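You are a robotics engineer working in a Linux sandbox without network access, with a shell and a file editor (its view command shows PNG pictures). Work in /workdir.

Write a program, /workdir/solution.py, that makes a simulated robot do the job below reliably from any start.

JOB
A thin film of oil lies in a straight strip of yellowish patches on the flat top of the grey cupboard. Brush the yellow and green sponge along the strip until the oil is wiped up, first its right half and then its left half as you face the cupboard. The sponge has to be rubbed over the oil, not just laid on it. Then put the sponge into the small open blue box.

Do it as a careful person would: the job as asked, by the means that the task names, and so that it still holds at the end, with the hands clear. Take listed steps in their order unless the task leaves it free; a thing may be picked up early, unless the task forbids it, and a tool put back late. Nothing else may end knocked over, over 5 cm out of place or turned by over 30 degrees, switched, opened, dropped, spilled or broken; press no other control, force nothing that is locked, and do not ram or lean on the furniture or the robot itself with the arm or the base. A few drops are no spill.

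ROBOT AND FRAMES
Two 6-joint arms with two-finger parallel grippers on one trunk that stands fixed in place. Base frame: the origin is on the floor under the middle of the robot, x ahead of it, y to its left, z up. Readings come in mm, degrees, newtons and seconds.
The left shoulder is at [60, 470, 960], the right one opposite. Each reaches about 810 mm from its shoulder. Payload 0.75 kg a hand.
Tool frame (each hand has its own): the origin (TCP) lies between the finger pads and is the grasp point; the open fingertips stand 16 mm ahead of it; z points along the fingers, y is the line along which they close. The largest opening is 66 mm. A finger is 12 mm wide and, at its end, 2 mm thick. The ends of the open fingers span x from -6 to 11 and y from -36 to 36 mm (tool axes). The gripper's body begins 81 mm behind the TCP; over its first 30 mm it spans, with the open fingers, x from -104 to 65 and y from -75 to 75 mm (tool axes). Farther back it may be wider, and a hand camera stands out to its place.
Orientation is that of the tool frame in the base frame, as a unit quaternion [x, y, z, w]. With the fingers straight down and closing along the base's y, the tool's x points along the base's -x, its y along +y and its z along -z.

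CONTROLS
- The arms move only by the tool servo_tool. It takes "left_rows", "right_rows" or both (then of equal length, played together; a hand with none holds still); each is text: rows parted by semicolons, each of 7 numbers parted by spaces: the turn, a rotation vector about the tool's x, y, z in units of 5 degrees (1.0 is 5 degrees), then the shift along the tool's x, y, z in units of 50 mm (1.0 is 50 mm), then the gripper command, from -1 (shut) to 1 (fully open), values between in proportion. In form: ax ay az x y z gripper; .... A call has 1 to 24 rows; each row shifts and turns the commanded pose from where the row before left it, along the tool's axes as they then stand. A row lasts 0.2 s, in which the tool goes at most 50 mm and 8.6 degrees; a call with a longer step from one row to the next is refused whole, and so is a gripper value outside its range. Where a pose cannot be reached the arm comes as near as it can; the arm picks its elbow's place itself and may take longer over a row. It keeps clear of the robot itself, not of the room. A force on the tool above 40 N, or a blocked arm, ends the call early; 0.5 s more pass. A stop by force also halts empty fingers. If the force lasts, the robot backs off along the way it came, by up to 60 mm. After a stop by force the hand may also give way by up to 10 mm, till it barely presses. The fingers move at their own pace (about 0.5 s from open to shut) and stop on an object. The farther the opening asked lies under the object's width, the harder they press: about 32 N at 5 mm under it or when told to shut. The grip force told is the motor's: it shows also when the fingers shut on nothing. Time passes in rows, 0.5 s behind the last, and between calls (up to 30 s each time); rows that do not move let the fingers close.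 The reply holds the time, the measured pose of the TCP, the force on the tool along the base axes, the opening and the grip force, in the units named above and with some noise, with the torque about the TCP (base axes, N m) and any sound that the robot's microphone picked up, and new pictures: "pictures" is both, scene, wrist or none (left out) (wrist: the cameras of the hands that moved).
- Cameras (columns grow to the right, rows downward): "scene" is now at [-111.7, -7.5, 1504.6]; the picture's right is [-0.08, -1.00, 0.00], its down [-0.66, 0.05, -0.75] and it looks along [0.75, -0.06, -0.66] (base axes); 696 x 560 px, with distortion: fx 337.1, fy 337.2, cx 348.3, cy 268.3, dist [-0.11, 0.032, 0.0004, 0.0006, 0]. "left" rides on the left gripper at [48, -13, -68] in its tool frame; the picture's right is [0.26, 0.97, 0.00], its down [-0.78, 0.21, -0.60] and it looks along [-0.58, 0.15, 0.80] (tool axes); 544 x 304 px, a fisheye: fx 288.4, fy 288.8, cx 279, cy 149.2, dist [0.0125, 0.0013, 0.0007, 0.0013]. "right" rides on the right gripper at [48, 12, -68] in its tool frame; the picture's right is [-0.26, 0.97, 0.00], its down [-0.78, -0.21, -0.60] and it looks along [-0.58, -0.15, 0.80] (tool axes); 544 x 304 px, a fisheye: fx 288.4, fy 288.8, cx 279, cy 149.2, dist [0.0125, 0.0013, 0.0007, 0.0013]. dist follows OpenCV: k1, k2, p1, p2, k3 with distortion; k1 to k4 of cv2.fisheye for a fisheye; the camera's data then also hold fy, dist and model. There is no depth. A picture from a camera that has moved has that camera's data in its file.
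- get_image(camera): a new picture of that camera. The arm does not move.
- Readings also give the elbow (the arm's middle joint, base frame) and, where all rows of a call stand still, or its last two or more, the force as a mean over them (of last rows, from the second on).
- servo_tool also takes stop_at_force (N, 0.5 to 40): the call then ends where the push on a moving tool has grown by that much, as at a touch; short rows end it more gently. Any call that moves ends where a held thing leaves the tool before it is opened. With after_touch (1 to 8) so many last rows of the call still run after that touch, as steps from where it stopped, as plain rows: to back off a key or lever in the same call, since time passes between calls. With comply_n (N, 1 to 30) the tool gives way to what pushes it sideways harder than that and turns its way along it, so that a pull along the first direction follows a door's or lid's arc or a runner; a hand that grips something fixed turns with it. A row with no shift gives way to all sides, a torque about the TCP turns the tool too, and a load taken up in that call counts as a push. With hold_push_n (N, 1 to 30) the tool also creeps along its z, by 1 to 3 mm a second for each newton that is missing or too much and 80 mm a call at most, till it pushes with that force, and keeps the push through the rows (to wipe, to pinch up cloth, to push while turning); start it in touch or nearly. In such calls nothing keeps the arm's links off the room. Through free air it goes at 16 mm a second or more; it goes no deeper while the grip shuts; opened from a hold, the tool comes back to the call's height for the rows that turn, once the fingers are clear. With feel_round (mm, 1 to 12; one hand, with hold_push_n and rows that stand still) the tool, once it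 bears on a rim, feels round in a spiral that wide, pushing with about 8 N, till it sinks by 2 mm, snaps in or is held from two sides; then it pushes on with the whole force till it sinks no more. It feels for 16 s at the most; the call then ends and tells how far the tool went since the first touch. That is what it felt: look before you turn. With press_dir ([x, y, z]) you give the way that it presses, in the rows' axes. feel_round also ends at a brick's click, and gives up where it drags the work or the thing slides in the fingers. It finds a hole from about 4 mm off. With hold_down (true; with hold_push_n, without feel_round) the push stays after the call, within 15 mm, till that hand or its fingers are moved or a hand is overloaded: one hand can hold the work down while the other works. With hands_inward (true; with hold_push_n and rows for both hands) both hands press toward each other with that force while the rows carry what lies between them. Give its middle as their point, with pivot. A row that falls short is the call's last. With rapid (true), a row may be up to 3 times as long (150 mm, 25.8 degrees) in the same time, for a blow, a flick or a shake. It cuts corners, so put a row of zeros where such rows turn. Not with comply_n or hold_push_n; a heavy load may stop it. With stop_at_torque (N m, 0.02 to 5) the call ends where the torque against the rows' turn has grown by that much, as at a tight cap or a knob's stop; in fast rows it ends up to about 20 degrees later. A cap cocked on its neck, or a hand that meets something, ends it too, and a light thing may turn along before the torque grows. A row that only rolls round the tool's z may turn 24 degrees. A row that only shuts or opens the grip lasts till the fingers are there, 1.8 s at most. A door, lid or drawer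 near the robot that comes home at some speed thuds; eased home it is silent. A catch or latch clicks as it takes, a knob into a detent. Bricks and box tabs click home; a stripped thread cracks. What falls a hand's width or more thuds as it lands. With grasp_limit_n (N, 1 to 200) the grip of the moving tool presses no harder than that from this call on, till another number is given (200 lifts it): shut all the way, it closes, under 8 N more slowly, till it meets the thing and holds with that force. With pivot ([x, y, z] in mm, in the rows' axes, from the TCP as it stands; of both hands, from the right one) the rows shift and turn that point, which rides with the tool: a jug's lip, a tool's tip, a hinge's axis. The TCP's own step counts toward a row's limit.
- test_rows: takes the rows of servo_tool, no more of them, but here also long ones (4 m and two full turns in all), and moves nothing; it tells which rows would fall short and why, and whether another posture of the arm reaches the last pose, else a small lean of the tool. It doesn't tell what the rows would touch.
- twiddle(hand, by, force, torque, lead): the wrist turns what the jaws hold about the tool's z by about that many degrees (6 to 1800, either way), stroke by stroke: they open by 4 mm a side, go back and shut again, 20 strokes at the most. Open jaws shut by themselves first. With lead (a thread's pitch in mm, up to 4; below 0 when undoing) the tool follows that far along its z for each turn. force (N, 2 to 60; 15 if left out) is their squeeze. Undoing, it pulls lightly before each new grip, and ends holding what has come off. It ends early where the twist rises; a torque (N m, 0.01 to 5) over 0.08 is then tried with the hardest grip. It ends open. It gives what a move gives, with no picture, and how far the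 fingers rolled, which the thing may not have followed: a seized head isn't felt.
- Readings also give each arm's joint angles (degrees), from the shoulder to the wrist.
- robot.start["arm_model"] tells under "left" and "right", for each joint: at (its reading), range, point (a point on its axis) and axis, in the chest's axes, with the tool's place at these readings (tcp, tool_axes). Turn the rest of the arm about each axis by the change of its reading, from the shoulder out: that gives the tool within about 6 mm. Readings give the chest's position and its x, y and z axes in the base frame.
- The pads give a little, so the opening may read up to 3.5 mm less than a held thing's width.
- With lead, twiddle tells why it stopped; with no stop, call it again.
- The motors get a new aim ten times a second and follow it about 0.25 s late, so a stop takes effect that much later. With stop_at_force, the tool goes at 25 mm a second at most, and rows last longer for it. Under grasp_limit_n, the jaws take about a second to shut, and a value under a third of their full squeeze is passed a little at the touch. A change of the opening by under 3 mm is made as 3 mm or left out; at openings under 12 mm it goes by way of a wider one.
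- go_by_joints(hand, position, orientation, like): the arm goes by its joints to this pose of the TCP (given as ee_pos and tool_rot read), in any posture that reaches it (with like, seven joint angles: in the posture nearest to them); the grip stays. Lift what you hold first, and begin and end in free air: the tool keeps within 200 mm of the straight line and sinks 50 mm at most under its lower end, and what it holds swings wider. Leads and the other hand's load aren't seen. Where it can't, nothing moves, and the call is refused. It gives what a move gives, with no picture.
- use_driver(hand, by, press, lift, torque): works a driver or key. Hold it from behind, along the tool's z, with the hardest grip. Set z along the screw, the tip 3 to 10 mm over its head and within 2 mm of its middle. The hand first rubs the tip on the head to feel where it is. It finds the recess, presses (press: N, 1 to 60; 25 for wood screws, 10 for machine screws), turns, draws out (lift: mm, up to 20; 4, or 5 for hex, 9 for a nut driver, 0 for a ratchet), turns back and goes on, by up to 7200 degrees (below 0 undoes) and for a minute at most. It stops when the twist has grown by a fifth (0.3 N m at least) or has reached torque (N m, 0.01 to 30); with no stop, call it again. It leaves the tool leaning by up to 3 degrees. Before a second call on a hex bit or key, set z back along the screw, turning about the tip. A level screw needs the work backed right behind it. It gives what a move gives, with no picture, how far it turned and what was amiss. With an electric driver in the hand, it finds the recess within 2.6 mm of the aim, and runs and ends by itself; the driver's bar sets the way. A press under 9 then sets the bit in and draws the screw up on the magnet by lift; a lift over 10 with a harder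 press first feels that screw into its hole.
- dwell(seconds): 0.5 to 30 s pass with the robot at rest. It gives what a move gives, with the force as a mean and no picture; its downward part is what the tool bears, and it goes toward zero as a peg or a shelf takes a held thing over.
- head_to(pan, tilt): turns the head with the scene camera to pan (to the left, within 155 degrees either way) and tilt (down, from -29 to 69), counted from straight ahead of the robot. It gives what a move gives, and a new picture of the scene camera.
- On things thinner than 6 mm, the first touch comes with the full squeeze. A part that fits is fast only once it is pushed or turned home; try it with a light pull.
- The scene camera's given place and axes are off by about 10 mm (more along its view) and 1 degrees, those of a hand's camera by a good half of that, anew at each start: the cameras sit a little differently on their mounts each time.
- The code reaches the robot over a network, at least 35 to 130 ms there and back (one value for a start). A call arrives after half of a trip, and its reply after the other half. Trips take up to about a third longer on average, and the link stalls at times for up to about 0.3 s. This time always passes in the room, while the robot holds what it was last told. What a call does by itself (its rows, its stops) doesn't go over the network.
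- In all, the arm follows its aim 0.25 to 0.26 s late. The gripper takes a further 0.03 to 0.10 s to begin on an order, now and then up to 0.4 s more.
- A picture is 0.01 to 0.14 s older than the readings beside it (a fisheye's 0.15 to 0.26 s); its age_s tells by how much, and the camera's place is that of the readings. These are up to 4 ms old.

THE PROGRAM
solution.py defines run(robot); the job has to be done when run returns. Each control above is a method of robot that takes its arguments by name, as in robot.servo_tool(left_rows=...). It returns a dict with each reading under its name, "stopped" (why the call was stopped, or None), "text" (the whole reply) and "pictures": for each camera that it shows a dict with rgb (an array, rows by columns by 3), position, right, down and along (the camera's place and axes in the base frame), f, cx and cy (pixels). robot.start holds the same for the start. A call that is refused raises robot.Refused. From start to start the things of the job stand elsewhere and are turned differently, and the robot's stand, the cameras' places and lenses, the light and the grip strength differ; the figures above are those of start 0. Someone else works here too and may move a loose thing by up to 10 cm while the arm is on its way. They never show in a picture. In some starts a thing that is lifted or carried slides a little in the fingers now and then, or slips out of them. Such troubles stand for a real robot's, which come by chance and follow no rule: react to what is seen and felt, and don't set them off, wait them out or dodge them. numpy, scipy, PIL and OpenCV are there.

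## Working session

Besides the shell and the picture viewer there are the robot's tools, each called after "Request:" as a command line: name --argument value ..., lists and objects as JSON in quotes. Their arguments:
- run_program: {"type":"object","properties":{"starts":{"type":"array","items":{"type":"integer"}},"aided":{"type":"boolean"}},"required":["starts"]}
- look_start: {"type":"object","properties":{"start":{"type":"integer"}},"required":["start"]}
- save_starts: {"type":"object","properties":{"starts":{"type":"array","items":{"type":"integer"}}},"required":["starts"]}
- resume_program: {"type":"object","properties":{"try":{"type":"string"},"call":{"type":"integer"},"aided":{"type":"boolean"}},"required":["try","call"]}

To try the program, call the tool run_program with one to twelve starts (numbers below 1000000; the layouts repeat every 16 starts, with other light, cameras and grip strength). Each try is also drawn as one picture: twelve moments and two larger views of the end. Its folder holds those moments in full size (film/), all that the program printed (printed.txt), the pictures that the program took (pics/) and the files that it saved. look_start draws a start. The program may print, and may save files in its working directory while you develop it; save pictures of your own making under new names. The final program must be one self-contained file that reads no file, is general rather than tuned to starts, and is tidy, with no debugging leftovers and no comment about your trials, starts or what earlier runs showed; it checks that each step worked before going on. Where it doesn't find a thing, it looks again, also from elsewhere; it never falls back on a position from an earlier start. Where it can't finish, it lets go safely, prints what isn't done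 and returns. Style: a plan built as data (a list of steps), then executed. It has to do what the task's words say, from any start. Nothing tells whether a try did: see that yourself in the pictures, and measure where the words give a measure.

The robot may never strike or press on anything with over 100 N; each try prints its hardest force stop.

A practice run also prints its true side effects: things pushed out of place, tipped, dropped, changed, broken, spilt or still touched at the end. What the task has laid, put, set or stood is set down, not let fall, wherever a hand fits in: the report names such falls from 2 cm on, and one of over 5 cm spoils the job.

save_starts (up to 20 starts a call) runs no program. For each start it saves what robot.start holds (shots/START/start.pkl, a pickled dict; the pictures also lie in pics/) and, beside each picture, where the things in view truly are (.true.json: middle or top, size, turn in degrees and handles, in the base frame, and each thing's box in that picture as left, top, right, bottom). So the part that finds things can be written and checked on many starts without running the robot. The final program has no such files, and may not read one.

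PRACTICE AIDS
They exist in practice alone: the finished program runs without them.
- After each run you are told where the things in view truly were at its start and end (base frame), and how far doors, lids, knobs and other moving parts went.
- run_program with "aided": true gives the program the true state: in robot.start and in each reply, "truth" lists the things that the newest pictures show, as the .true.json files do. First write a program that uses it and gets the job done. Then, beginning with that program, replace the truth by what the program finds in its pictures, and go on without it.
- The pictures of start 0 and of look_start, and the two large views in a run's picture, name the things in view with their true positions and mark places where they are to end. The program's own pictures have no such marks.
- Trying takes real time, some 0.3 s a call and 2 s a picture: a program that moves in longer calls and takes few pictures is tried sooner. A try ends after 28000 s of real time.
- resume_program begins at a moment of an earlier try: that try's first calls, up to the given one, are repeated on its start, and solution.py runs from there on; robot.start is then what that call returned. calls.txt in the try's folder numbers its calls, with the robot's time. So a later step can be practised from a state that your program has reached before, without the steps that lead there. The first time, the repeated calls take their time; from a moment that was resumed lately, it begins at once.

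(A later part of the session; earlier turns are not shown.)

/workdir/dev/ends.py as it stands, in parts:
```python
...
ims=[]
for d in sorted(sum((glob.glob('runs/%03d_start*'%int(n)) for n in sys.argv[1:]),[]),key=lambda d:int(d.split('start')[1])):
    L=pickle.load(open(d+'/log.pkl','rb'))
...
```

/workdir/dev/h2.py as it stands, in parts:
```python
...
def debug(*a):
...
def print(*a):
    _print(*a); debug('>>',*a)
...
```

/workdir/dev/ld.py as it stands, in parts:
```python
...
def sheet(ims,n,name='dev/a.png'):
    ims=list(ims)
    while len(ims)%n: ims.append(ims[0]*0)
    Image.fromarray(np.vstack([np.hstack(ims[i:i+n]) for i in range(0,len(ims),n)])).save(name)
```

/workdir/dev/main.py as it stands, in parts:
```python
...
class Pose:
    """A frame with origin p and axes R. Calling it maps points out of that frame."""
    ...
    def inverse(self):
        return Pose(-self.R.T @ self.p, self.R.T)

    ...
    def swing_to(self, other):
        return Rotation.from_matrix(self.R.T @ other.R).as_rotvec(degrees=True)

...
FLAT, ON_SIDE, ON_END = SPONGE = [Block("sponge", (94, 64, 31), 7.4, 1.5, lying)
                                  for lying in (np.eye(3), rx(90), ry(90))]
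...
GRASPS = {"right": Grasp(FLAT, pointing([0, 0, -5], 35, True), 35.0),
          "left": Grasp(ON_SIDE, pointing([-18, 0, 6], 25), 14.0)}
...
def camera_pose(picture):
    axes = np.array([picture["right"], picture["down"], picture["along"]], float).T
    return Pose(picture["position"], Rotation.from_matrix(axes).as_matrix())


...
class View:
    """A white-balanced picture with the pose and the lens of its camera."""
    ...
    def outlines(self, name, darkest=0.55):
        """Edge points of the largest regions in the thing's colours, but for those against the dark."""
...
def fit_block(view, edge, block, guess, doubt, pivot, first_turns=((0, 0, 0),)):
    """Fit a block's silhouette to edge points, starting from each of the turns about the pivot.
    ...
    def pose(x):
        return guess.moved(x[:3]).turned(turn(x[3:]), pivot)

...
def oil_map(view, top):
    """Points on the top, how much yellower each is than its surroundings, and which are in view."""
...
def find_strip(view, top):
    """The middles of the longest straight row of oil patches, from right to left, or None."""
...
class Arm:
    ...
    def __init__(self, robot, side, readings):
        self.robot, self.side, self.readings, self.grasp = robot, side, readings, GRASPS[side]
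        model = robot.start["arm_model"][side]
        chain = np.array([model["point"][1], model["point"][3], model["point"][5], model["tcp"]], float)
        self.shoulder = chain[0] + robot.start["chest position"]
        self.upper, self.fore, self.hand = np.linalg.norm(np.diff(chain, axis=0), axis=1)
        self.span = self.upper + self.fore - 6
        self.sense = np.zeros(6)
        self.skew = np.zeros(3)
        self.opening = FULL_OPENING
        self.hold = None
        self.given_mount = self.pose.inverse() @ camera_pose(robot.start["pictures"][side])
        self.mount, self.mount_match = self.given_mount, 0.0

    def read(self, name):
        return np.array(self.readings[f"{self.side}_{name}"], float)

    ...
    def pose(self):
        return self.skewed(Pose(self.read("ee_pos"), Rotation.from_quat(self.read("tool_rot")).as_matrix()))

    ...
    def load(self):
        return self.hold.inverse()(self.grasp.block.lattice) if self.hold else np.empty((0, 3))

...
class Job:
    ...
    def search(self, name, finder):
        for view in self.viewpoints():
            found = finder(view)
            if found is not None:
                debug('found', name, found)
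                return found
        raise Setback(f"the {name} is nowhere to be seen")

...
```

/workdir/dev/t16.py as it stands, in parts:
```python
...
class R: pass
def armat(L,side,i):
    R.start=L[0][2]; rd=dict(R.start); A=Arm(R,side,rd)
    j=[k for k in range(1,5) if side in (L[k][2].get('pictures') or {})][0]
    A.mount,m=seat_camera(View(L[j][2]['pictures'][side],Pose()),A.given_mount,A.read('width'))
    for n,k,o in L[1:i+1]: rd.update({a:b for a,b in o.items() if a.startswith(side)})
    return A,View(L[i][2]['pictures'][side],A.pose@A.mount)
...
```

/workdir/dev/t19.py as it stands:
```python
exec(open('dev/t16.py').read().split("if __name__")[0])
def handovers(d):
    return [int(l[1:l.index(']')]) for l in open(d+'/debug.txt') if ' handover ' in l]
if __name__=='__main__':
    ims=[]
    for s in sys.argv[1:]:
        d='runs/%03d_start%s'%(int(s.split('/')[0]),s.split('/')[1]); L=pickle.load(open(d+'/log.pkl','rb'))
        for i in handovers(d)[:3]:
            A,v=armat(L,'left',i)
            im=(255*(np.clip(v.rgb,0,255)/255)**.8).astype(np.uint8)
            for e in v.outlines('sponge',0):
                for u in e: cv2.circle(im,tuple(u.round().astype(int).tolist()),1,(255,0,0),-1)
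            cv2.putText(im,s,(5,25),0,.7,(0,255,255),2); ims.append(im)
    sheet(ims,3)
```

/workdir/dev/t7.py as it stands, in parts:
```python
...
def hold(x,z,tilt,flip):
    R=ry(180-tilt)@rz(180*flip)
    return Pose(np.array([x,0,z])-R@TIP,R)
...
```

View /workdir/dev/a.png

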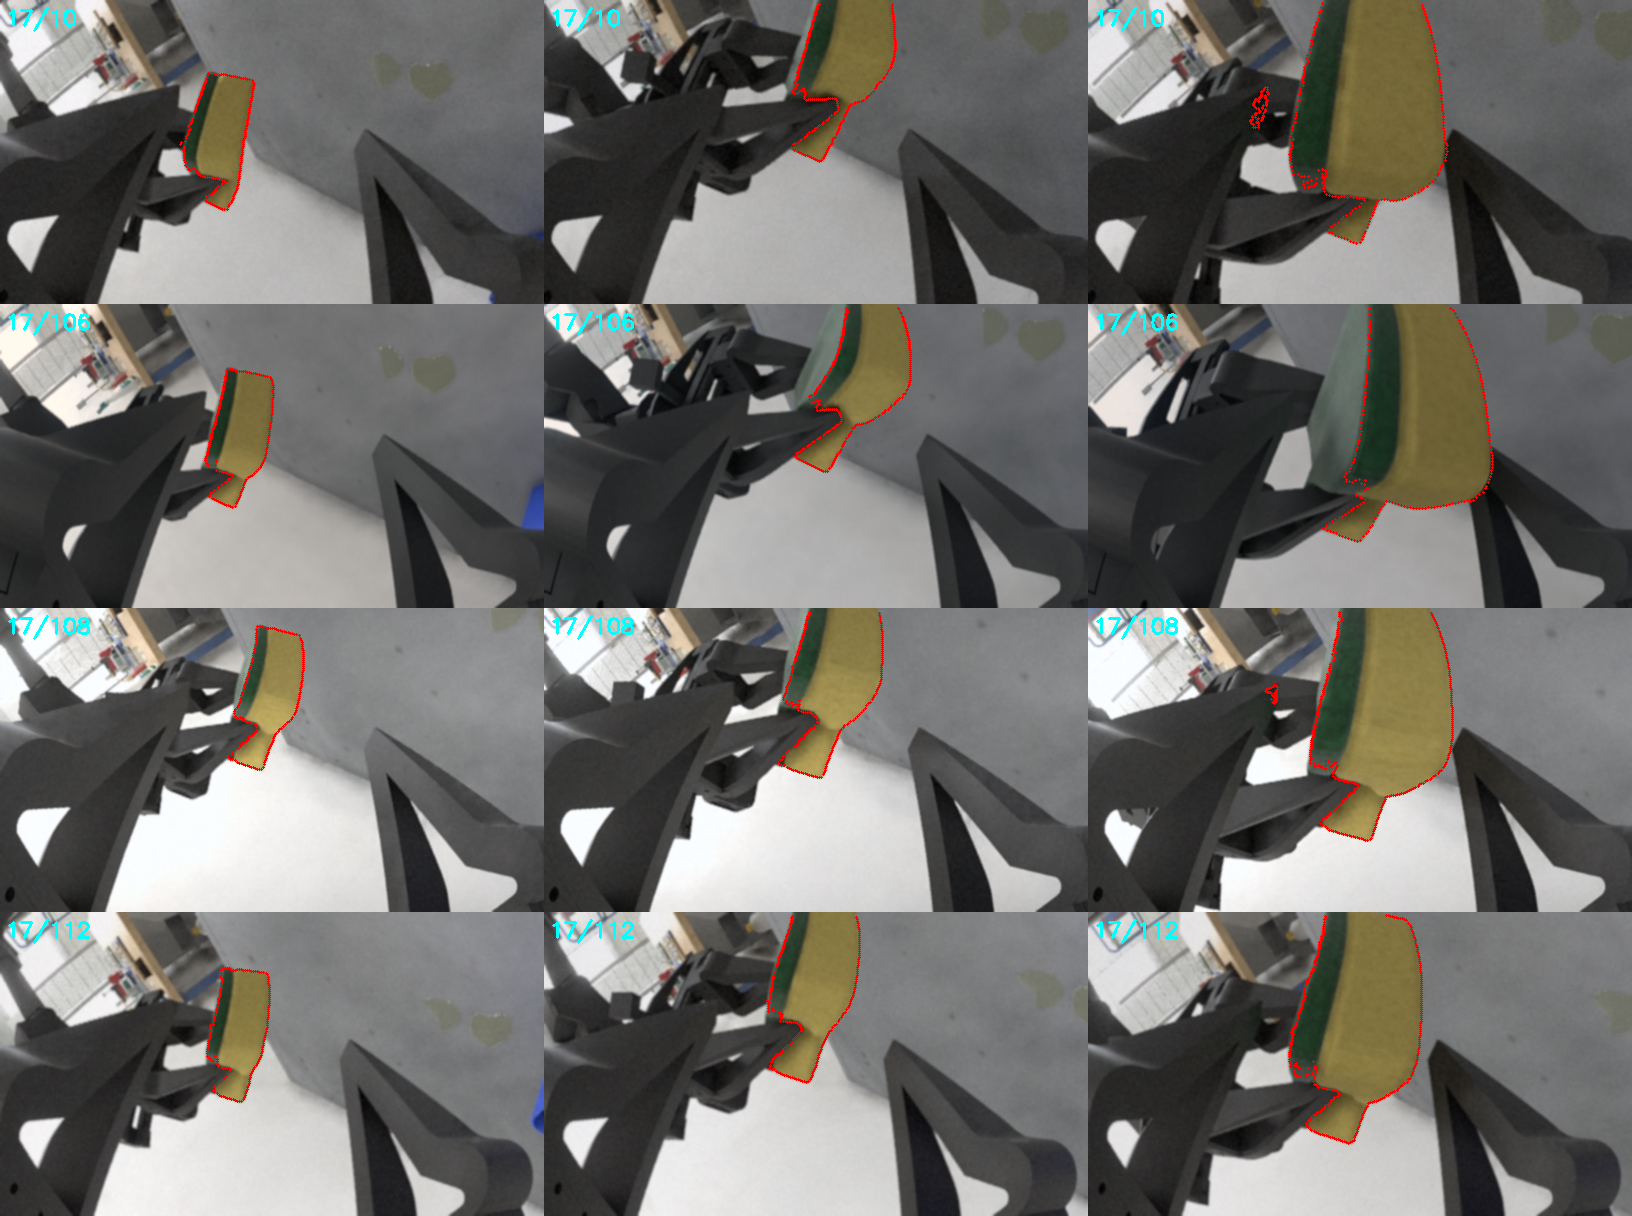

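```bash
cd /workdir; cat > dev/t20.py <<'E'
__name__='x'
exec(open('dev/t19.py').read())
import re as _re
def skews(d):
    o={}
    for l in open(d+'/debug.txt'):
        m=_re.search(r'skew (\w+) \[(.*?)\]',l)
        if m: o[m[1]]=np.array(m[2].split(),float)
    return o
cases=[]
for d in sorted(glob.glob('runs/01[3-7]_start*')):
    try: H=handovers(d)[:3]; sk=skews(d)
    except Exception as e: continue
    if len(H)<3 or len(sk)<2: continue
    L=pickle.load(open(d+'/log.pkl','rb')); vs=[]
    for i in H:
        A,v=armat(L,'left',i); A.skew=sk['left']; v.pose=A.pose@A.mount; vs.append(v)
    R.start=L[0][2]; rd=dict(R.start); B=Arm(R,'right',rd)
    for n,k,o in L[1:H[0]+1]: rd.update({a:b for a,b in o.items() if a.startswith('right')})
    B.skew=sk['right']; g=B.pose@B.grasp.hold.inverse()@Pose([0,0,-6])@FLAT_TO_SIDE
    t=[t for t in L[H[0]][2]['truth'] if 'sponge' in t['name']][0]
    cases.append((d[5:],[(v.rgb,v.K,v.dist,v.pose.p,v.pose.R) for v in vs],(g.p,g.R),t))
pickle.dump(cases,open('/tmp/ho.pkl','wb')); print(len(cases),cases[0][3])
E
time python3 dev/t20.py
```

```text
12 {'name': 'sponge', 'centre': [435.0, 2.0, 1062.0], 'corners': [[387.0, 7.0, 1037.0], [450.0, -49.0, 1059.0], [484.0, -8.0, 1078.0], [421.0, 54.0, 1070.0]], 'top_z': 1099.0}
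real	0m35.016s
user	0m23.226s
sys	0m11.625s
```

```bash
cd /workdir; grep -h -m3 -E "skew|handover" runs/015_start10/debug.txt runs/016_start5/debug.txt; cat > dev/t21.py <<'E'
exec(open('dev/ld.py').read())
cases=pickle.load(open('/tmp/ho.pkl','rb'))
def mk(t):
    v=View.__new__(View); v.rgb,v.K,v.dist=t[:3]; v.fisheye=True; v.pose=Pose(*t[3:]); return v
import copy
print(ON_SIDE.half, (GRASPS['left'].hold)([48,-13,-68]))
W=copy.copy(ON_SIDE); sgn=np.sign((GRASPS['left'].hold)([48,-13,-68])[1]); W.points=ON_SIDE.points[~((ON_SIDE.points[:,1]*sgn>0)&(ON_SIDE.points[:,2]<0))]
for nm,blk,doubt,acc in (('old',ON_SIDE,[12,12,12,6,6,6],1),('tight',ON_SIDE,[12,12,12,1,6,2],0),('wedge',W,[12,12,12,6,6,6],1),('wedge tight',W,[12,12,12,1,6,2],0)):
    print('==',nm); D=[]
    for d,vs,g,t in cases:
        g=Pose(*g); s=g; out=[]
        for v in map(mk,vs):
            if not acc: s=Pose(s.p,g.R)
            v.pose=s.inverse()@v.pose
            f=fit_block(v,next(v.outlines('sponge',0)),blk,Pose(),doubt,np.zeros(3)); s=s@f.pose
            r=g.inverse()@s; out.append(np.r_[g.R.T@(s.p-t['centre']),Pose().swing_to(r)])
        D.append(out); print('%-13s'%d,*out)
    D=np.array(D); print('mean',*D.mean(0)); print('sd',*D.std(0)); print('sd diff',*np.diff(D,axis=1).std(0))
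E
python3 dev/t21.py
```

```text
[46] handover [13.2 -6.8 11.7] [-6.7 11.7  8.1] 1.19
[48] handover [-14.8  -4.2   2.4] [ 2.2 -3.7 -6.7] 1.95
[50] handover [ 6.8  7.3 -4. ] [-8.3  3.2  1.7] 1.62
[47.  15.5 32. ] [-92.2 -13.   63.3]
== old
017_start1    [ 3.1  4.3 -2.4  3.6 -1.7 -2.1] [ 0.5  3.7 -4.2  5.8 -1.3 -3. ] [-1.   2.1 -5.2  3.9 -0.7 -3.3]
017_start10   [ 7.9 -6.5 16.8  0.7 -0.1  4.1] [ 4.8  0.9 10.7  4.  -0.6 -0.6] [-3.  -0.7 14.9 -0.2  1.5 -0.5]
017_start106  [ 2.2 -4.9 15.6 -0.7  1.3  3.1] [ 7.7  8.   7.8  4.6 -2.2  2.6] [ 3.1 21.2  7.7 -1.1  5.7 12.8]
017_start107  [ 9.1  0.8  6.1  3.5 -8.9 -3.9] [ 3.8  4.7  3.3  9.9 -4.9 -1.6] [-1.1  2.7  1.3 10.2 -3.4 -1.9]
017_start108  [ 0.6  2.6 -5.3  1.5  0.2 -1.7] [-0.1  2.7 -3.8  2.4  1.7 -3.9] [-2.5  0.8 -1.5  1.9  2.3 -4.7]
017_start110  [ 0.2 -6.7 -9.2 -2.1 -1.5 -4.3] [-5.5 -5.6 -5.  -1.2  0.8 -4.4] [-3.  -5.8 -2.9 -2.2 -0.2 -5.8]
017_start111  [ -1.7  -0.5 -17.8   0.2   2.1  -1.9] [ -4.8  -0.7 -13.7  -0.2   2.4  -2.6] [ -2.7  -0.4 -14.   -2.2   3.   -3.6]
017_start112  [ 5.9  1.4  6.6 -2.   1.3  0.1] [ 1.   0.   8.  -0.7  2.8 -0.9] [ 0.2 -1.4  9.4 -1.2  3.4 -2.6]
017_start113  [ 0.6  1.2 -4.7  3.5  0.8 -1.3] [-1.2  3.6 -5.4  7.7  0.6 -2.2] [-3.1  0.5 -5.6  5.7  1.6 -2.8]
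017_start114  [-1.   1.5 -8.   1.2  4.1  4. ] [-3.9 -1.8 -2.9  3.4  2.9 -0.3] [-3.4 -2.9 -1.8  1.8  3.6 -2.2]
017_start12   [ 3.4  2.7 -5.6  1.3 -1.7 -2.5] [-0.7  2.7 -1.8  3.5  1.4 -2.9] [-1.6  1.9 -1.1  4.   2.  -4.2]
017_start7    [ 0.3  0.8 -0.1 -0.1  1.5 -1.3] [-3.8  0.5  2.2  1.4  3.3 -1.9] [-4.5  0.1  2.7  0.7  4.  -2.4]
mean [ 2.5 -0.3 -0.7  0.9 -0.2 -0.6] [-0.2  1.6 -0.4  3.4  0.6 -1.8] [-1.9  1.5  0.3  1.8  1.9 -1.8]
sd [3.3 3.5 9.8 1.9 3.1 2.8] [3.9 3.3 6.7 3.2 2.3 1.8] [1.9 6.3 7.3 3.5 2.3 4.6]
sd diff [2.9 4.2 4.  1.9 2.  1.8] [2.8 4.1 1.6 1.7 2.1 3.1]
== tight
017_start1    [ 3.6  4.  -2.8  2.7 -2.4 -2.3] [ 1.9  3.7 -5.6  4.1 -2.1 -3.3] [ 0.5  3.3 -8.3  1.9  2.8 -3.2]
017_start10   [ 7.6 -6.5 17.1  0.6  0.1  4. ] [4.8 2.6 3.8 0.1 4.9 1.8] [-2.9 -0.5 14.8 -0.2  1.5 -0.1]
017_start106  [  4.3 -10.5  13.6  -1.1   0.2  -4.7] [ 8.3  8.3  6.7  2.5 -2.4  3.1] [ 3.8 21.3  7.5 -0.9  5.6 12.2]
017_start107  [ 10.3   1.2   4.6   2.4 -11.   -3.9] [ 1.1  0.6  3.5  1.7 -5.5 -2.3] [ 0.4  2.3 -5.   3.5  3.6 -4.7]
017_start108  [ 1.1  2.9 -6.   0.7 -0.6 -1.2] [ 0.5  2.9 -4.3  1.8  1.2 -3.7] [-2.3  1.2 -1.5  1.7  2.3 -4.1]
017_start110  [-0.  -6.2 -9.1 -1.1 -0.5 -3.9] [-5.5 -5.3 -5.  -0.9  1.  -4.1] [-2.8 -4.8 -2.9 -1.4 -0.  -4.7]
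017_start111  [ -1.7  -0.5 -17.8   0.1   2.1  -1.8] [ -5.   -0.8 -13.5  -0.1   2.5  -2.6] [ -3.   -0.6 -13.6  -1.8   2.8  -3.6]
017_start112  [ 5.6  1.6  6.8 -1.5  1.7  0.2] [ 1.   0.2  8.  -0.5  2.8 -0.8] [ 0.2 -0.9  9.4 -0.9  3.3 -1.9]
017_start113  [ 1.2  0.9 -5.4  2.4 -0.3 -1.5] [-2.7  0.7 -4.8  1.7  0.5 -2.1] [-4.6 -0.1 -7.6  3.8  5.3 -2.6]
017_start114  [-3.2  1.1 -5.7  0.3  4.8  2.9] [-4.2 -2.5 -2.8  2.1  2.8 -0.5] [-3.3 -2.7 -1.8  1.7  3.5 -1.8]
017_start12   [ 3.8  2.8 -6.2  1.  -2.2 -2.5] [-0.9  2.4 -1.8  2.8  1.3 -2.9] [-1.9  1.6 -1.1  3.   2.  -4.1]
017_start7    [ 0.3  0.9 -0.1 -0.   1.5 -1.3] [-3.9  0.5  2.2  1.1  3.3 -1.8] [-4.5  0.3  2.7  0.7  3.9 -2. ]
mean [ 2.7 -0.7 -0.9  0.6 -0.5 -1.3] [-0.4  1.1 -1.1  1.4  0.9 -1.6] [-1.7  1.7 -0.6  0.9  3.1 -1.7]
sd [3.7 4.3 9.5 1.4 3.7 2.5] [4.  3.2 5.9 1.4 2.8 2.1] [2.4 6.3 7.7 1.9 1.5 4.4]
sd diff [3.1 5.9 5.  1.2 2.3 2.7] [2.7 3.9 4.3 1.5 3.6 2.9]
== wedge
017_start1    [ -2.1   2.3  -7.3  -0.6 -17.6  -3.8] [ 0.8  3.7 -5.8  5.4 -4.9 -3. ] [-3.6  0.7 -4.   3.7 -0.9 -2.8]
017_start10   [ -9.7  -7.2  15.2  -0.8 -13.9   3.5] [ 0.6 -1.9 13.6  1.7  0.6 -0.5] [-2.6 -0.5 14.2  0.4 -0.6 -0.4]
017_start106  [ -6.3  -6.8   8.2  -6.7 -18.9   5. ] [ 3.8  4.1  7.2  2.7 -7.9  1.5] [-14.4  -3.8  14.   -8.2  11.    1.2]
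017_start107  [  0.6  -0.7   6.4   1.  -17.1  -3.5] [ 3.7  4.7  3.1  9.8 -5.6 -1.6] [-1.   2.6  1.2 10.5 -4.  -2.2]
017_start108  [ -5.2   1.3  -8.2  -5.4 -15.    0.3] [ 0.4  3.1 -7.1  3.4 -5.6 -3.7] [-1.4  1.3 -4.4  3.1 -2.6 -4.9]
017_start110  [ -8.   -5.  -13.3  -6.5 -14.4   1.1] [-7.5 -6.6 -6.5 -2.9 -5.7 -4.4] [-9.1 -7.1 -6.3 -5.3 -4.7 -4.4]
017_start111  [ -4.2  -2.  -23.1  -1.1 -15.1  -2.7] [ -2.4   0.2 -20.8   2.7 -12.4  -2.4] [ -3.9  -0.8 -20.5   1.2 -10.8  -3.1]
017_start112  [ -1.9  -1.7   2.4  -7.2 -16.1  -0.8] [-0.2 -0.8  5.3 -1.5 -5.4 -0.8] [-0.  -1.   4.7 -2.2 -4.6 -1. ]
017_start113  [ -9.8  -1.2  -5.4  -1.2 -10.   -2. ] [-1.2  3.5 -5.3  7.4  0.5 -2.2] [-2.8  0.6 -5.5  6.6  1.  -3.3]
017_start114  [-13.3  -1.1  -9.6  -2.6 -12.9   2.3] [-3.8 -1.7 -3.8  3.6  0.6 -0.3] [-3.2 -3.  -2.4  2.5  1.5 -2.7]
017_start12   [ -1.    0.1  -8.6  -2.8 -18.4  -4.4] [-0.7  2.6 -4.3  3.3 -4.7 -3. ] [-0.9  2.2 -3.7  4.4 -2.6 -4.4]
017_start7    [-10.1  -1.5  -2.1  -3.8 -10.8  -1.5] [-4.1  0.6  1.   1.5 -0.3 -1.7] [-4.1 -0.   1.7  1.7  0.3 -2.9]
mean [ -5.9  -2.   -3.8  -3.1 -15.   -0.5] [-0.9  1.  -2.   3.1 -4.2 -1.8] [-3.9 -0.7 -0.9  1.5 -1.4 -2.6]
sd [ 4.1  2.8 10.   2.6  2.7  2.9] [3.1 3.2 8.4 3.3 3.8 1.6] [3.9 2.6 8.9 4.8 4.9 1.7]
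sd diff [3.7 3.2 2.9 2.2 2.9 2.4] [4.9 2.2 2.  3.  5.  0.7]
== wedge tight
017_start1    [ -2.5   2.6  -6.8   0.2 -15.5  -3.2] [-1.4  2.2 -4.5  2.  -3.1 -3. ] [-4.7  0.1 -4.6  1.4  0.7 -2. ]
017_start10   [ -9.4  -7.1  15.1  -0.6 -14.1   3.4] [-0.1 -2.3 13.7  0.8  1.2 -0.3] [-2.5 -0.7 13.4  0.6 -1.9 -0.7]
017_start106  [  4.2 -10.8   3.7  -1.  -23.3  -4.5] [ 0.5 -2.7 11.3  0.4  1.  -6. ] [-5.4  3.2 13.1 -1.4  4.6 -2. ]
017_start107  [  0.2  -0.9   6.6   0.6 -16.5  -3.4] [ 0.8  0.6  3.7  1.5 -5.1 -2. ] [-3.9 -1.2  0.7  2.5 -2.9 -2.5]
017_start108  [  0.8   1.  -11.5  -0.2 -15.7  -3.4] [-1.1  2.3 -5.3  1.7 -2.9 -3.6] [-2.6  0.8 -2.9  1.2 -0.7 -4.2]
017_start110  [ -7.5  -5.2 -15.4   0.7 -28.4  -4.1] [-6.9 -5.9 -7.  -1.4 -5.3 -4. ] [-6.8 -5.4 -6.6 -1.6 -4.7 -3.9]
017_start111  [ -3.3  -1.5 -24.   -0.3 -16.8  -2.4] [ -4.9  -0.9 -16.8   0.4  -4.8  -2.5] [ -5.7  -1.5 -16.7  -0.6  -3.8  -3. ]
017_start112  [ -7.1   1.8   1.6   0.5 -23.5  -0.8] [-0.1 -0.3  6.3 -0.8 -2.2 -0.7] [ 0.5 -0.3  4.8 -0.9 -4.  -0.7]
017_start113  [ -9.3  -0.8  -5.7  -0.5 -10.   -1.7] [-2.8  0.3 -4.7  1.   0.6 -2.2] [-4.1 -0.6 -6.   3.4  2.4 -2.8]
017_start114  [-13.7  -0.4  -9.6  -1.2 -12.4   2.6] [-4.7 -2.8 -3.   1.6  1.5 -0.5] [-3.8 -3.2 -2.3  1.2  2.  -2.1]
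017_start12   [  1.1   1.3  -9.7  -0.4 -17.6  -3.4] [-2.3  1.9 -2.5  1.7 -1.7 -2.8] [-2.9  0.9 -1.4  1.6  0.6 -3.9]
017_start7    [ -8.2   0.9  -6.7   0.6 -25.8  -2.6] [-4.6  0.3  1.9  0.8  1.8 -1.7] [-4.3  0.2  1.7  1.   0.4 -2.3]
mean [ -4.5  -1.6  -5.2  -0.1 -18.3  -2. ] [-2.3 -0.6 -0.6  0.8 -1.6 -2.4] [-3.8 -0.6 -0.6  0.7 -0.6 -2.5]
sd [ 5.2  3.9 10.1  0.6  5.4  2.4] [2.4 2.3 8.1 1.  2.6 1.6] [1.8 2.1 8.  1.5 2.8 1.1]
sd diff [4.5 2.8 3.8 1.4 5.6 1.5] [2.1 2.  1.4 1.  2.  1.4]
```

```bash
cd /workdir; cat > dev/t22.py <<'E'
exec(open('dev/t21.py').read().split("for nm,blk")[0])
ims=[]
for d,vs,g,t in cases:
    if d.split('start')[1] in ('10','106','107','113'):
        for v in map(mk,vs):
            r,g_,b=np.moveaxis(cv2.GaussianBlur(v.rgb,(0,0),1.0),2,0); m=np.minimum(g_-r,g_-b)/(g_+12)
            im=cv2.applyColorMap(np.clip(m/0.16*255,0,255).astype(np.uint8),cv2.COLORMAP_JET)[...,::-1].copy(); cv2.putText(im,d,(5,25),0,.7,(255,255,255),2); ims.append(im)
sheet(ims,3)
E
python3 dev/t22.py
```

```text
[47.  15.5 32. ] [-92.2 -13.   63.3]
```

View /workdir/dev/a.png

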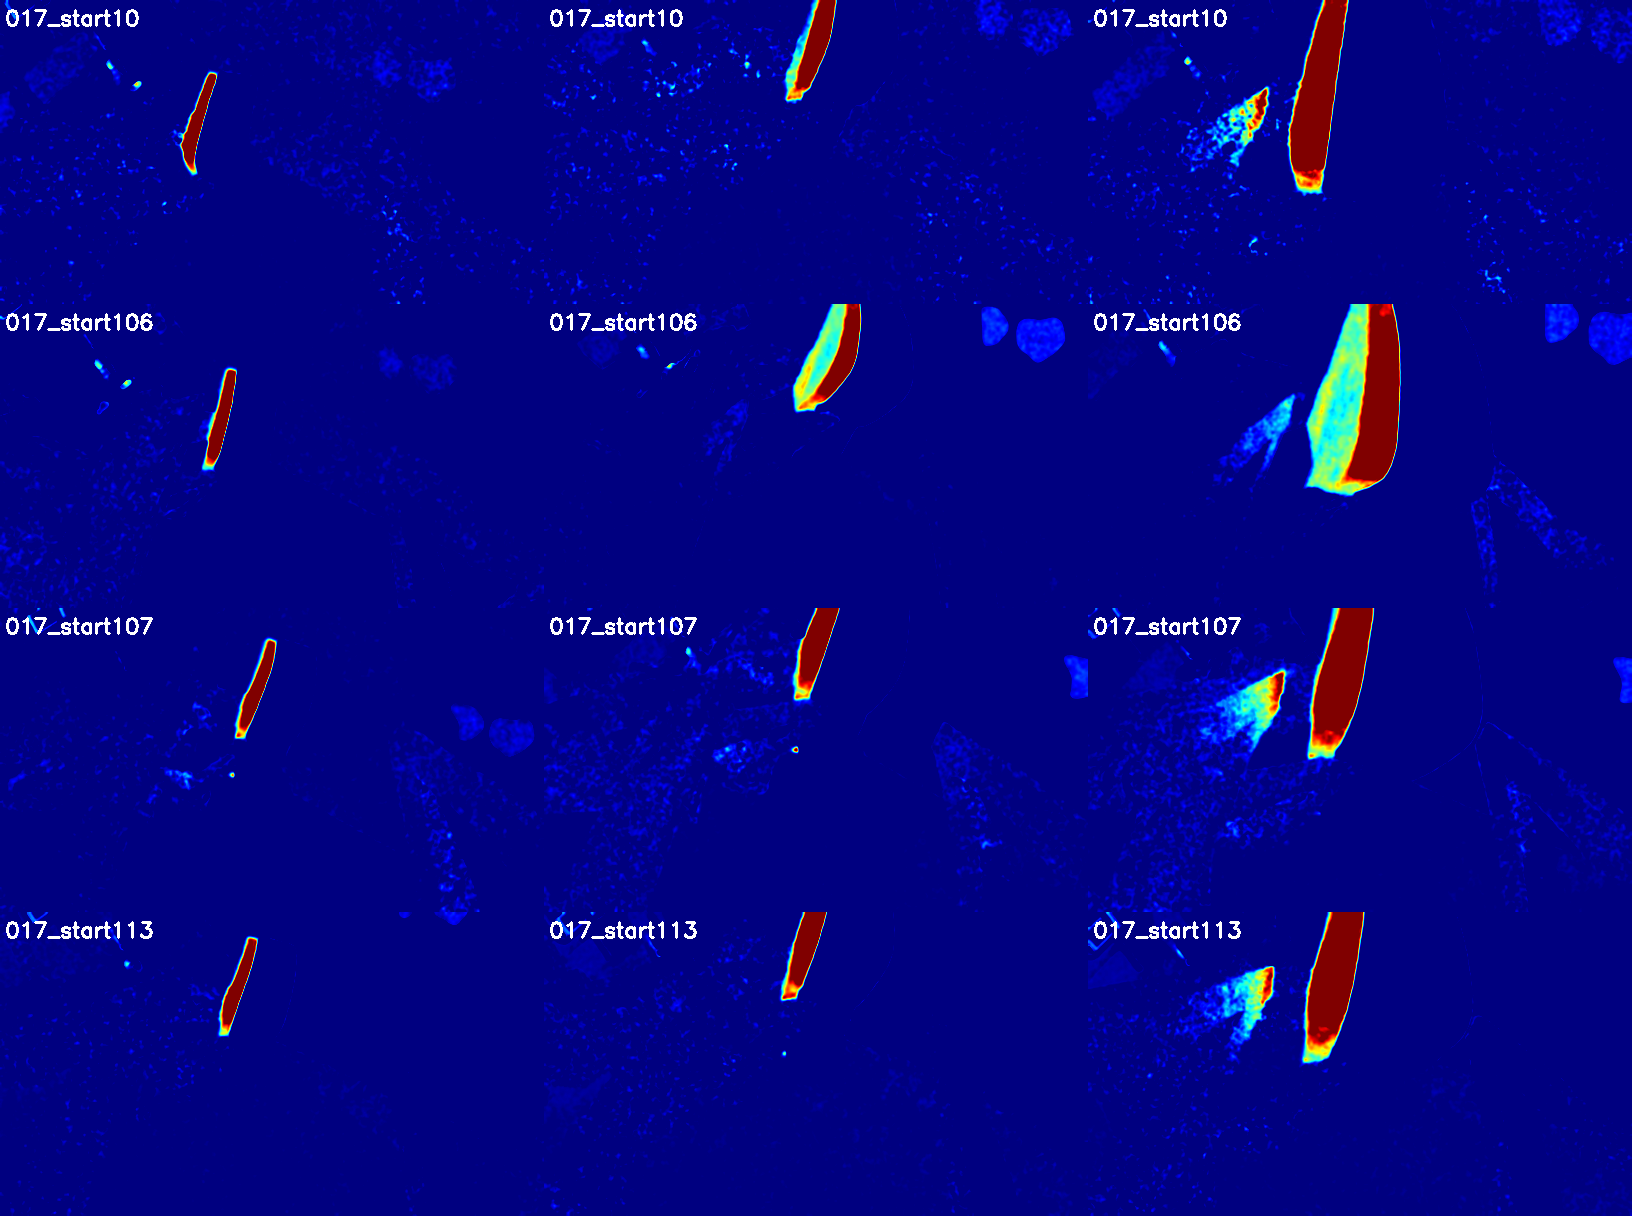

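```bash
cd /workdir; cat > dev/t23.py <<'E'
src=open('dev/t21.py').read()
exec(src.split("for nm,blk")[0])
def mask(self,name):
    r, g, tint = self.rgb[..., 0], self.rgb[..., 1], self.tint(name)
    green=np.minimum(tint,(g-r)/(g+12))
    found = (green > np.where(g>0.55*np.percentile(g,75),0.04,0.12)) | ((tint > 0.26) & (r < 1.3 * g))
    found = (green*(g+12) > np.minimum(0.12*(g+12),TH)) | ((tint > 0.26) & (r < 1.3 * g))
    found = cv2.morphologyEx(found.astype(np.uint8), cv2.MORPH_CLOSE, np.ones((3, 3)))
    return cv2.morphologyEx(found, cv2.MORPH_OPEN, np.ones((3, 3)))
View.mask=mask; TH=4.5
exec("for nm,blk,doubt,acc in (('old',ON_SIDE,[12,12,12,6,6,6],1),('tight',ON_SIDE,[12,12,12,1,4,1.5],0),('tightacc',ON_SIDE,[10,10,10,1,3,1.5],1)):"+src.split("[12,12,12,1,6,2],0)):")[1])
E
python3 dev/t23.py
```

```text
[47.  15.5 32. ] [-92.2 -13.   63.3]
== old
017_start1    [ 2.7  4.  -2.1  3.5 -1.5 -2.2] [-2.1  2.4 -3.   3.9 -0.4 -2.4] [-4.4  0.7 -4.9  1.8  1.3 -1.6]
017_start10   [ 7.9 -6.5 17.1  0.6 -0.8  4.1] [ 3.4 -1.3 11.3  2.2 -0.1 -2.3] [-2.8  0.  14.8  0.   1.5  0.5]
017_start106  [ 0.9 -5.7 16.4 -0.6  3.   2.3] [-4.4 -5.2 15.  -0.7  3.6 -4.7] [-3.5  5.5  9.5 -5.8  9.8 -1.4]
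017_start107  [ 9.1  0.6  6.1  3.5 -8.5 -4. ] [ 3.7  4.7  3.4 10.  -4.7 -1.6] [-1.5  2.2  1.2  9.3 -3.  -2. ]
017_start108  [-1.   1.1 -3.6  4.8  2.1  1.4] [-9.   0.2  2.1  1.5  5.  -2.1] [-4.6 -0.7 -1.7 -1.7  3.8 -4. ]
017_start110  [-1.1 -6.8 -8.  -1.7 -0.5 -4.2] [-5.6 -5.5 -4.8 -1.   1.  -4.3] [-3.  -5.4 -2.7 -2.3 -0.1 -5. ]
017_start111  [ -2.2  -1.1 -17.4  -0.6   2.1  -2.3] [ -4.9  -1.1 -13.6  -0.3   2.5  -3. ] [ -3.   -0.6 -13.7  -1.8   2.9  -3.9]
017_start112  [ 5.4  1.3  7.  -1.8  1.8  0. ] [ 0.6 -0.4  8.3 -0.7  3.2 -1.4] [ 0.1 -1.1  9.5 -0.9  3.3 -2.1]
017_start113  [ 0.2  1.1 -4.3  3.5  1.3 -1.3] [-1.2  3.2 -5.3  7.6  0.8 -2.7] [-3.1  0.5 -5.7  5.6  1.8 -2.7]
017_start114  [-1.   1.5 -8.   1.2  4.2  4. ] [-4.  -2.3 -2.8  3.4  3.2 -0.9] [-3.3 -1.7 -1.9  2.2  3.8 -0.6]
017_start12   [ 2.6  1.4 -4.8 -1.1 -1.1 -2.7] [-1.8  2.  -1.3  3.   1.7 -3.2] [-4.3  0.2 -0.8 -0.5  2.9 -3. ]
017_start7    [ 0.   0.8  0.1  0.   1.6 -1.3] [-3.9  0.8  2.3  1.8  3.5 -1.7] [-4.5  0.3  2.9  1.1  3.9 -2.1]
mean [ 2.  -0.7 -0.1  0.9  0.3 -0.5] [-2.4 -0.2  1.   2.6  1.6 -2.5] [-3.2 -0.   0.6  0.6  2.6 -2.3]
sd [3.6 3.4 9.7 2.2 3.1 2.8] [3.6 3.  7.6 3.3 2.5 1.1] [1.3 2.4 7.4 3.7 2.9 1.5]
sd diff [1.6 2.4 3.3 2.4 1.4 2.7] [3.  3.4 2.4 1.3 1.8 1.4]
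== tight
017_start1    [ 3.1  3.9 -2.4  2.8 -1.9 -2.2] [-3.1  2.3 -3.   2.8  0.1 -1.6] [-3.5  1.3 -7.3  0.5  4.4 -1.7]
017_start10   [ 7.4 -6.5 17.4  0.5 -0.6  4. ] [ 3.1 -1.2 11.3  1.6  0.1 -1.6] [-2.9 -0.1 14.8  0.   1.4  0.4]
017_start106  [  1.3 -10.7  15.9  -0.6   1.8  -4.4] [-5.3 -5.5 15.8 -0.4  3.9 -4.3] [-5.2  4.6 10.5 -3.6  8.6 -0.7]
017_start107  [10.2  1.1  4.8  2.5 -9.5 -3.8] [ 0.6  0.7  3.6  1.8 -5.  -2. ] [-4.4  0.1 -2.6  4.5  4.  -2.3]
017_start108  [-5.1 -0.3  1.4  1.1  6.9 -0.2] [-9.   0.4  2.1  1.1  4.8 -1.6] [-4.2  0.4 -1.3 -1.1  2.9 -2.7]
017_start110  [-1.  -6.3 -8.2 -1.1  0.3 -3.7] [-5.6 -5.2 -4.9 -0.7  1.2 -4. ] [-2.8 -1.  -2.2 -1.   1.4  0.4]
017_start111  [ -2.4  -1.1 -17.1  -0.5   2.2  -2.2] [ -5.3  -1.1 -13.3  -0.2   2.5  -2.9] [ -3.2  -0.7 -13.3  -1.5   2.7  -3.8]
017_start112  [ 5.2  1.5  7.2 -1.3  2.   0.1] [ 0.7 -0.1  8.3 -0.5  3.1 -1.1] [ 0.2 -0.6  9.5 -0.7  3.2 -1.5]
017_start113  [ 0.8  0.8 -4.8  2.6  0.3 -1.4] [-2.7  0.6 -4.9  1.8  0.6 -2.3] [-3.5  0.1 -6.1  4.5  2.4 -2.7]
017_start114  [-3.2  1.  -5.7  0.3  4.6  2.8] [-4.4 -2.9 -2.6  2.2  3.  -1. ] [-3.3 -1.8 -1.9  1.9  3.6 -0.6]
017_start12   [-0.9  1.4 -0.2  1.4  4.1 -0.8] [-2.1  1.9 -1.2  2.4  1.6 -3. ] [-4.2  0.7 -0.7 -0.1  2.7 -2.4]
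017_start7    [ 0.1  0.9  0.1  0.1  1.7 -1.2] [-3.9  0.6  2.3  1.4  3.5 -1.7] [-4.5  0.6  2.9  1.   3.9 -1.8]
mean [ 1.3 -1.2  0.7  0.6  1.  -1.1] [-3.1 -0.8  1.1  1.1  1.6 -2.3] [-3.5  0.3  0.2  0.4  3.4 -1.6]
sd [4.3 4.1 9.4 1.4 3.9 2.4] [3.2 2.4 7.6 1.2 2.5 1. ] [1.3 1.5 7.7 2.3 1.8 1.2]
sd diff [2.2 2.5 2.6 0.8 1.9 1.9] [2.9 3.1 3.  1.8 2.8 1.7]
== tightacc
017_start1    [ 3.1  4.  -2.3  2.8 -1.7 -2.2] [-2.3  2.4 -3.   3.6 -0.5 -2.3] [-4.9  0.1 -3.8  2.6  0.2 -2. ]
017_start10   [ 4.  -6.6 20.  -0.6  0.7  2.8] [-0.6 -2.5 13.9  0.6  1.8 -0.1] [-2.9 -0.1 14.8  0.   1.5  0.3]
017_start106  [  1.3 -10.7  15.9  -0.6   1.7  -4.4] [-4.4 -5.2 15.  -0.7  3.5 -4.8] [-4.7  4.4 10.5 -3.6  8.3 -1.8]
017_start107  [ 9.9  0.9  5.3  2.7 -8.  -3.6] [ 2.2  2.2  3.3  5.4 -5.2 -2.4] [-2.   1.5  0.9  8.1 -2.5 -2.2]
017_start108  [-4.2  0.1  0.3  1.3  5.6 -0.7] [-9.   0.3  2.1  1.5  5.  -1.9] [-4.7  0.  -2.  -1.1  4.7 -3.2]
017_start110  [-1.  -6.3 -8.2 -1.1  0.3 -3.7] [-5.6 -5.5 -4.8 -1.   1.  -4.3] [-3.1 -4.9 -2.8 -1.3 -0.1 -4.8]
017_start111  [ -2.4  -1.1 -17.1  -0.4   2.   -2.2] [ -4.9  -1.  -13.6  -0.3   2.4  -3. ] [ -3.1  -0.7 -13.5  -1.5   2.8  -3.9]
017_start112  [ 5.3  1.5  7.1 -1.3  1.9  0.1] [ 0.6 -0.2  8.3 -0.8  3.1 -1.2] [ 0.1 -0.9  9.5 -0.9  3.2 -1.9]
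017_start113  [ 0.8  0.8 -4.8  2.6  0.3 -1.4] [-2.4  1.3 -4.9  3.8  0.7 -2.7] [-3.3  0.3 -5.8  5.3  1.9 -2.8]
017_start114  [-3.1  1.  -5.8  0.2  4.3  2.8] [-4.4 -2.7 -2.7  2.3  3.2 -0.8] [-3.3 -1.7 -1.9  2.2  3.7 -0.6]
017_start12   [-0.8  1.3 -0.4  1.4  3.8 -0.8] [-2.   2.  -1.2  2.7  1.8 -3. ] [-4.1  1.1 -0.7  0.7  2.8 -2.3]
017_start7    [ 0.1  0.9  0.1  0.   1.6 -1.2] [-3.9  0.6  2.3  1.4  3.5 -1.8] [-4.5  0.4  2.9  1.1  3.8 -2. ]
mean [ 1.1 -1.2  0.8  0.6  1.  -1.2] [-3.1 -0.7  1.2  1.5  1.7 -2.3] [-3.4 -0.   0.7  1.   2.5 -2.3]
sd [3.8 4.1 9.7 1.5 3.3 2.2] [2.9 2.6 7.9 2.  2.5 1.3] [1.4 2.1 7.5 3.1 2.6 1.3]
sd diff [1.8 2.3 2.6 0.8 1.3 1.2] [2.3 2.9 2.  1.5 1.5 1. ]
```

```bash
cd /workdir; cat > dev/t24.py <<'E'
# oil maps: at start, after right wipe, after left wipe
exec(open('dev/ld.py').read())
debug=lambda *a:None
rows=[]
for d in sorted(sum((glob.glob('runs/%03d_start*'%int(n)) for n in sys.argv[1:]),[]),key=lambda d:int(d.split('start')[1])):
    L=pickle.load(open(d+'/log.pkl','rb')); T=open(d+'/debug.txt').read().split('\n')
    idx=lambda k:[int(l[1:l.index(']')]) for l in T if k in l]
    I=idx('found oil')[:1]+idx('oil right')[:1]+idx('oil left')[:1]; ims=[]; strip=None; ar=[]
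    for i in I:
        p=L[i][2]['pictures']['scene']; v=View(p,camera_pose(p))
        if strip is None: strip=find_strip(v,900)
        P,Y,B=oil_map(v,900); c=strip.mean(0); ix,iy=int((c[0]-250)/2.5),int((c[1]+450)/2.5)
        ar.append([Y[np.linalg.norm(P-s,axis=2)<25].sum() for s in strip])
        im=np.clip(Y[ix-16:ix+16,iy-48:iy+48][::-1,::-1]/0.25*255,0,255).astype(np.uint8)
        ims.append(cv2.resize(cv2.applyColorMap(im,cv2.COLORMAP_JET)[...,::-1],None,fx=3,fy=3))
    while len(ims)<3: ims.append(ims[0]*0)
    im=np.vstack(ims).copy(); cv2.putText(im,d.split('start')[1],(3,15),0,.6,(255,255,255),2); im[-2:]=255; im[:,-2:]=255; rows.append(im)
    ar=np.array(ar); print(d,(100*ar[1:]/ar[0]).round().astype(int).tolist())
sheet(rows,4 if len(rows)<=12 else 6)
E
python3 dev/t24.py 17
```

```text
runs/017_start1 [[3, 0, 42, 104], [-2, 1, 1, -1]]
runs/017_start7 [[2, 0, 36, 103], [-2, 0, 0, 0]]
runs/017_start10 [[2, 0, 54, 101], [-2, 1, 1, 0]]
runs/017_start12 [[2, 0, 51, 101], [-1, 2, 0, 0]]
runs/017_start106 [[0, -2, 43, 103], [1, -3, 1, -1]]
runs/017_start107 [[5, 1, 46, 104], [-5, 2, -1, -7]]
runs/017_start108 [[1, 0, 57, 103], [-2, -3, 1, 1]]
runs/017_start110 [[1, -1, 53, 102], [-3, 1, 1, -5]]
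runs/017_start111 [[0, 0, 46, 108], [-2, 1, 1, -2]]
runs/017_start112 [[4, -1, 61, 103], [-2, 1, 1, -4]]
runs/017_start113 [[2, -1, 44, 102], [-2, 0, 1, -2]]
runs/017_start114 [[2, 2, 53, 102], [-2, 4, 1, 0]]
```

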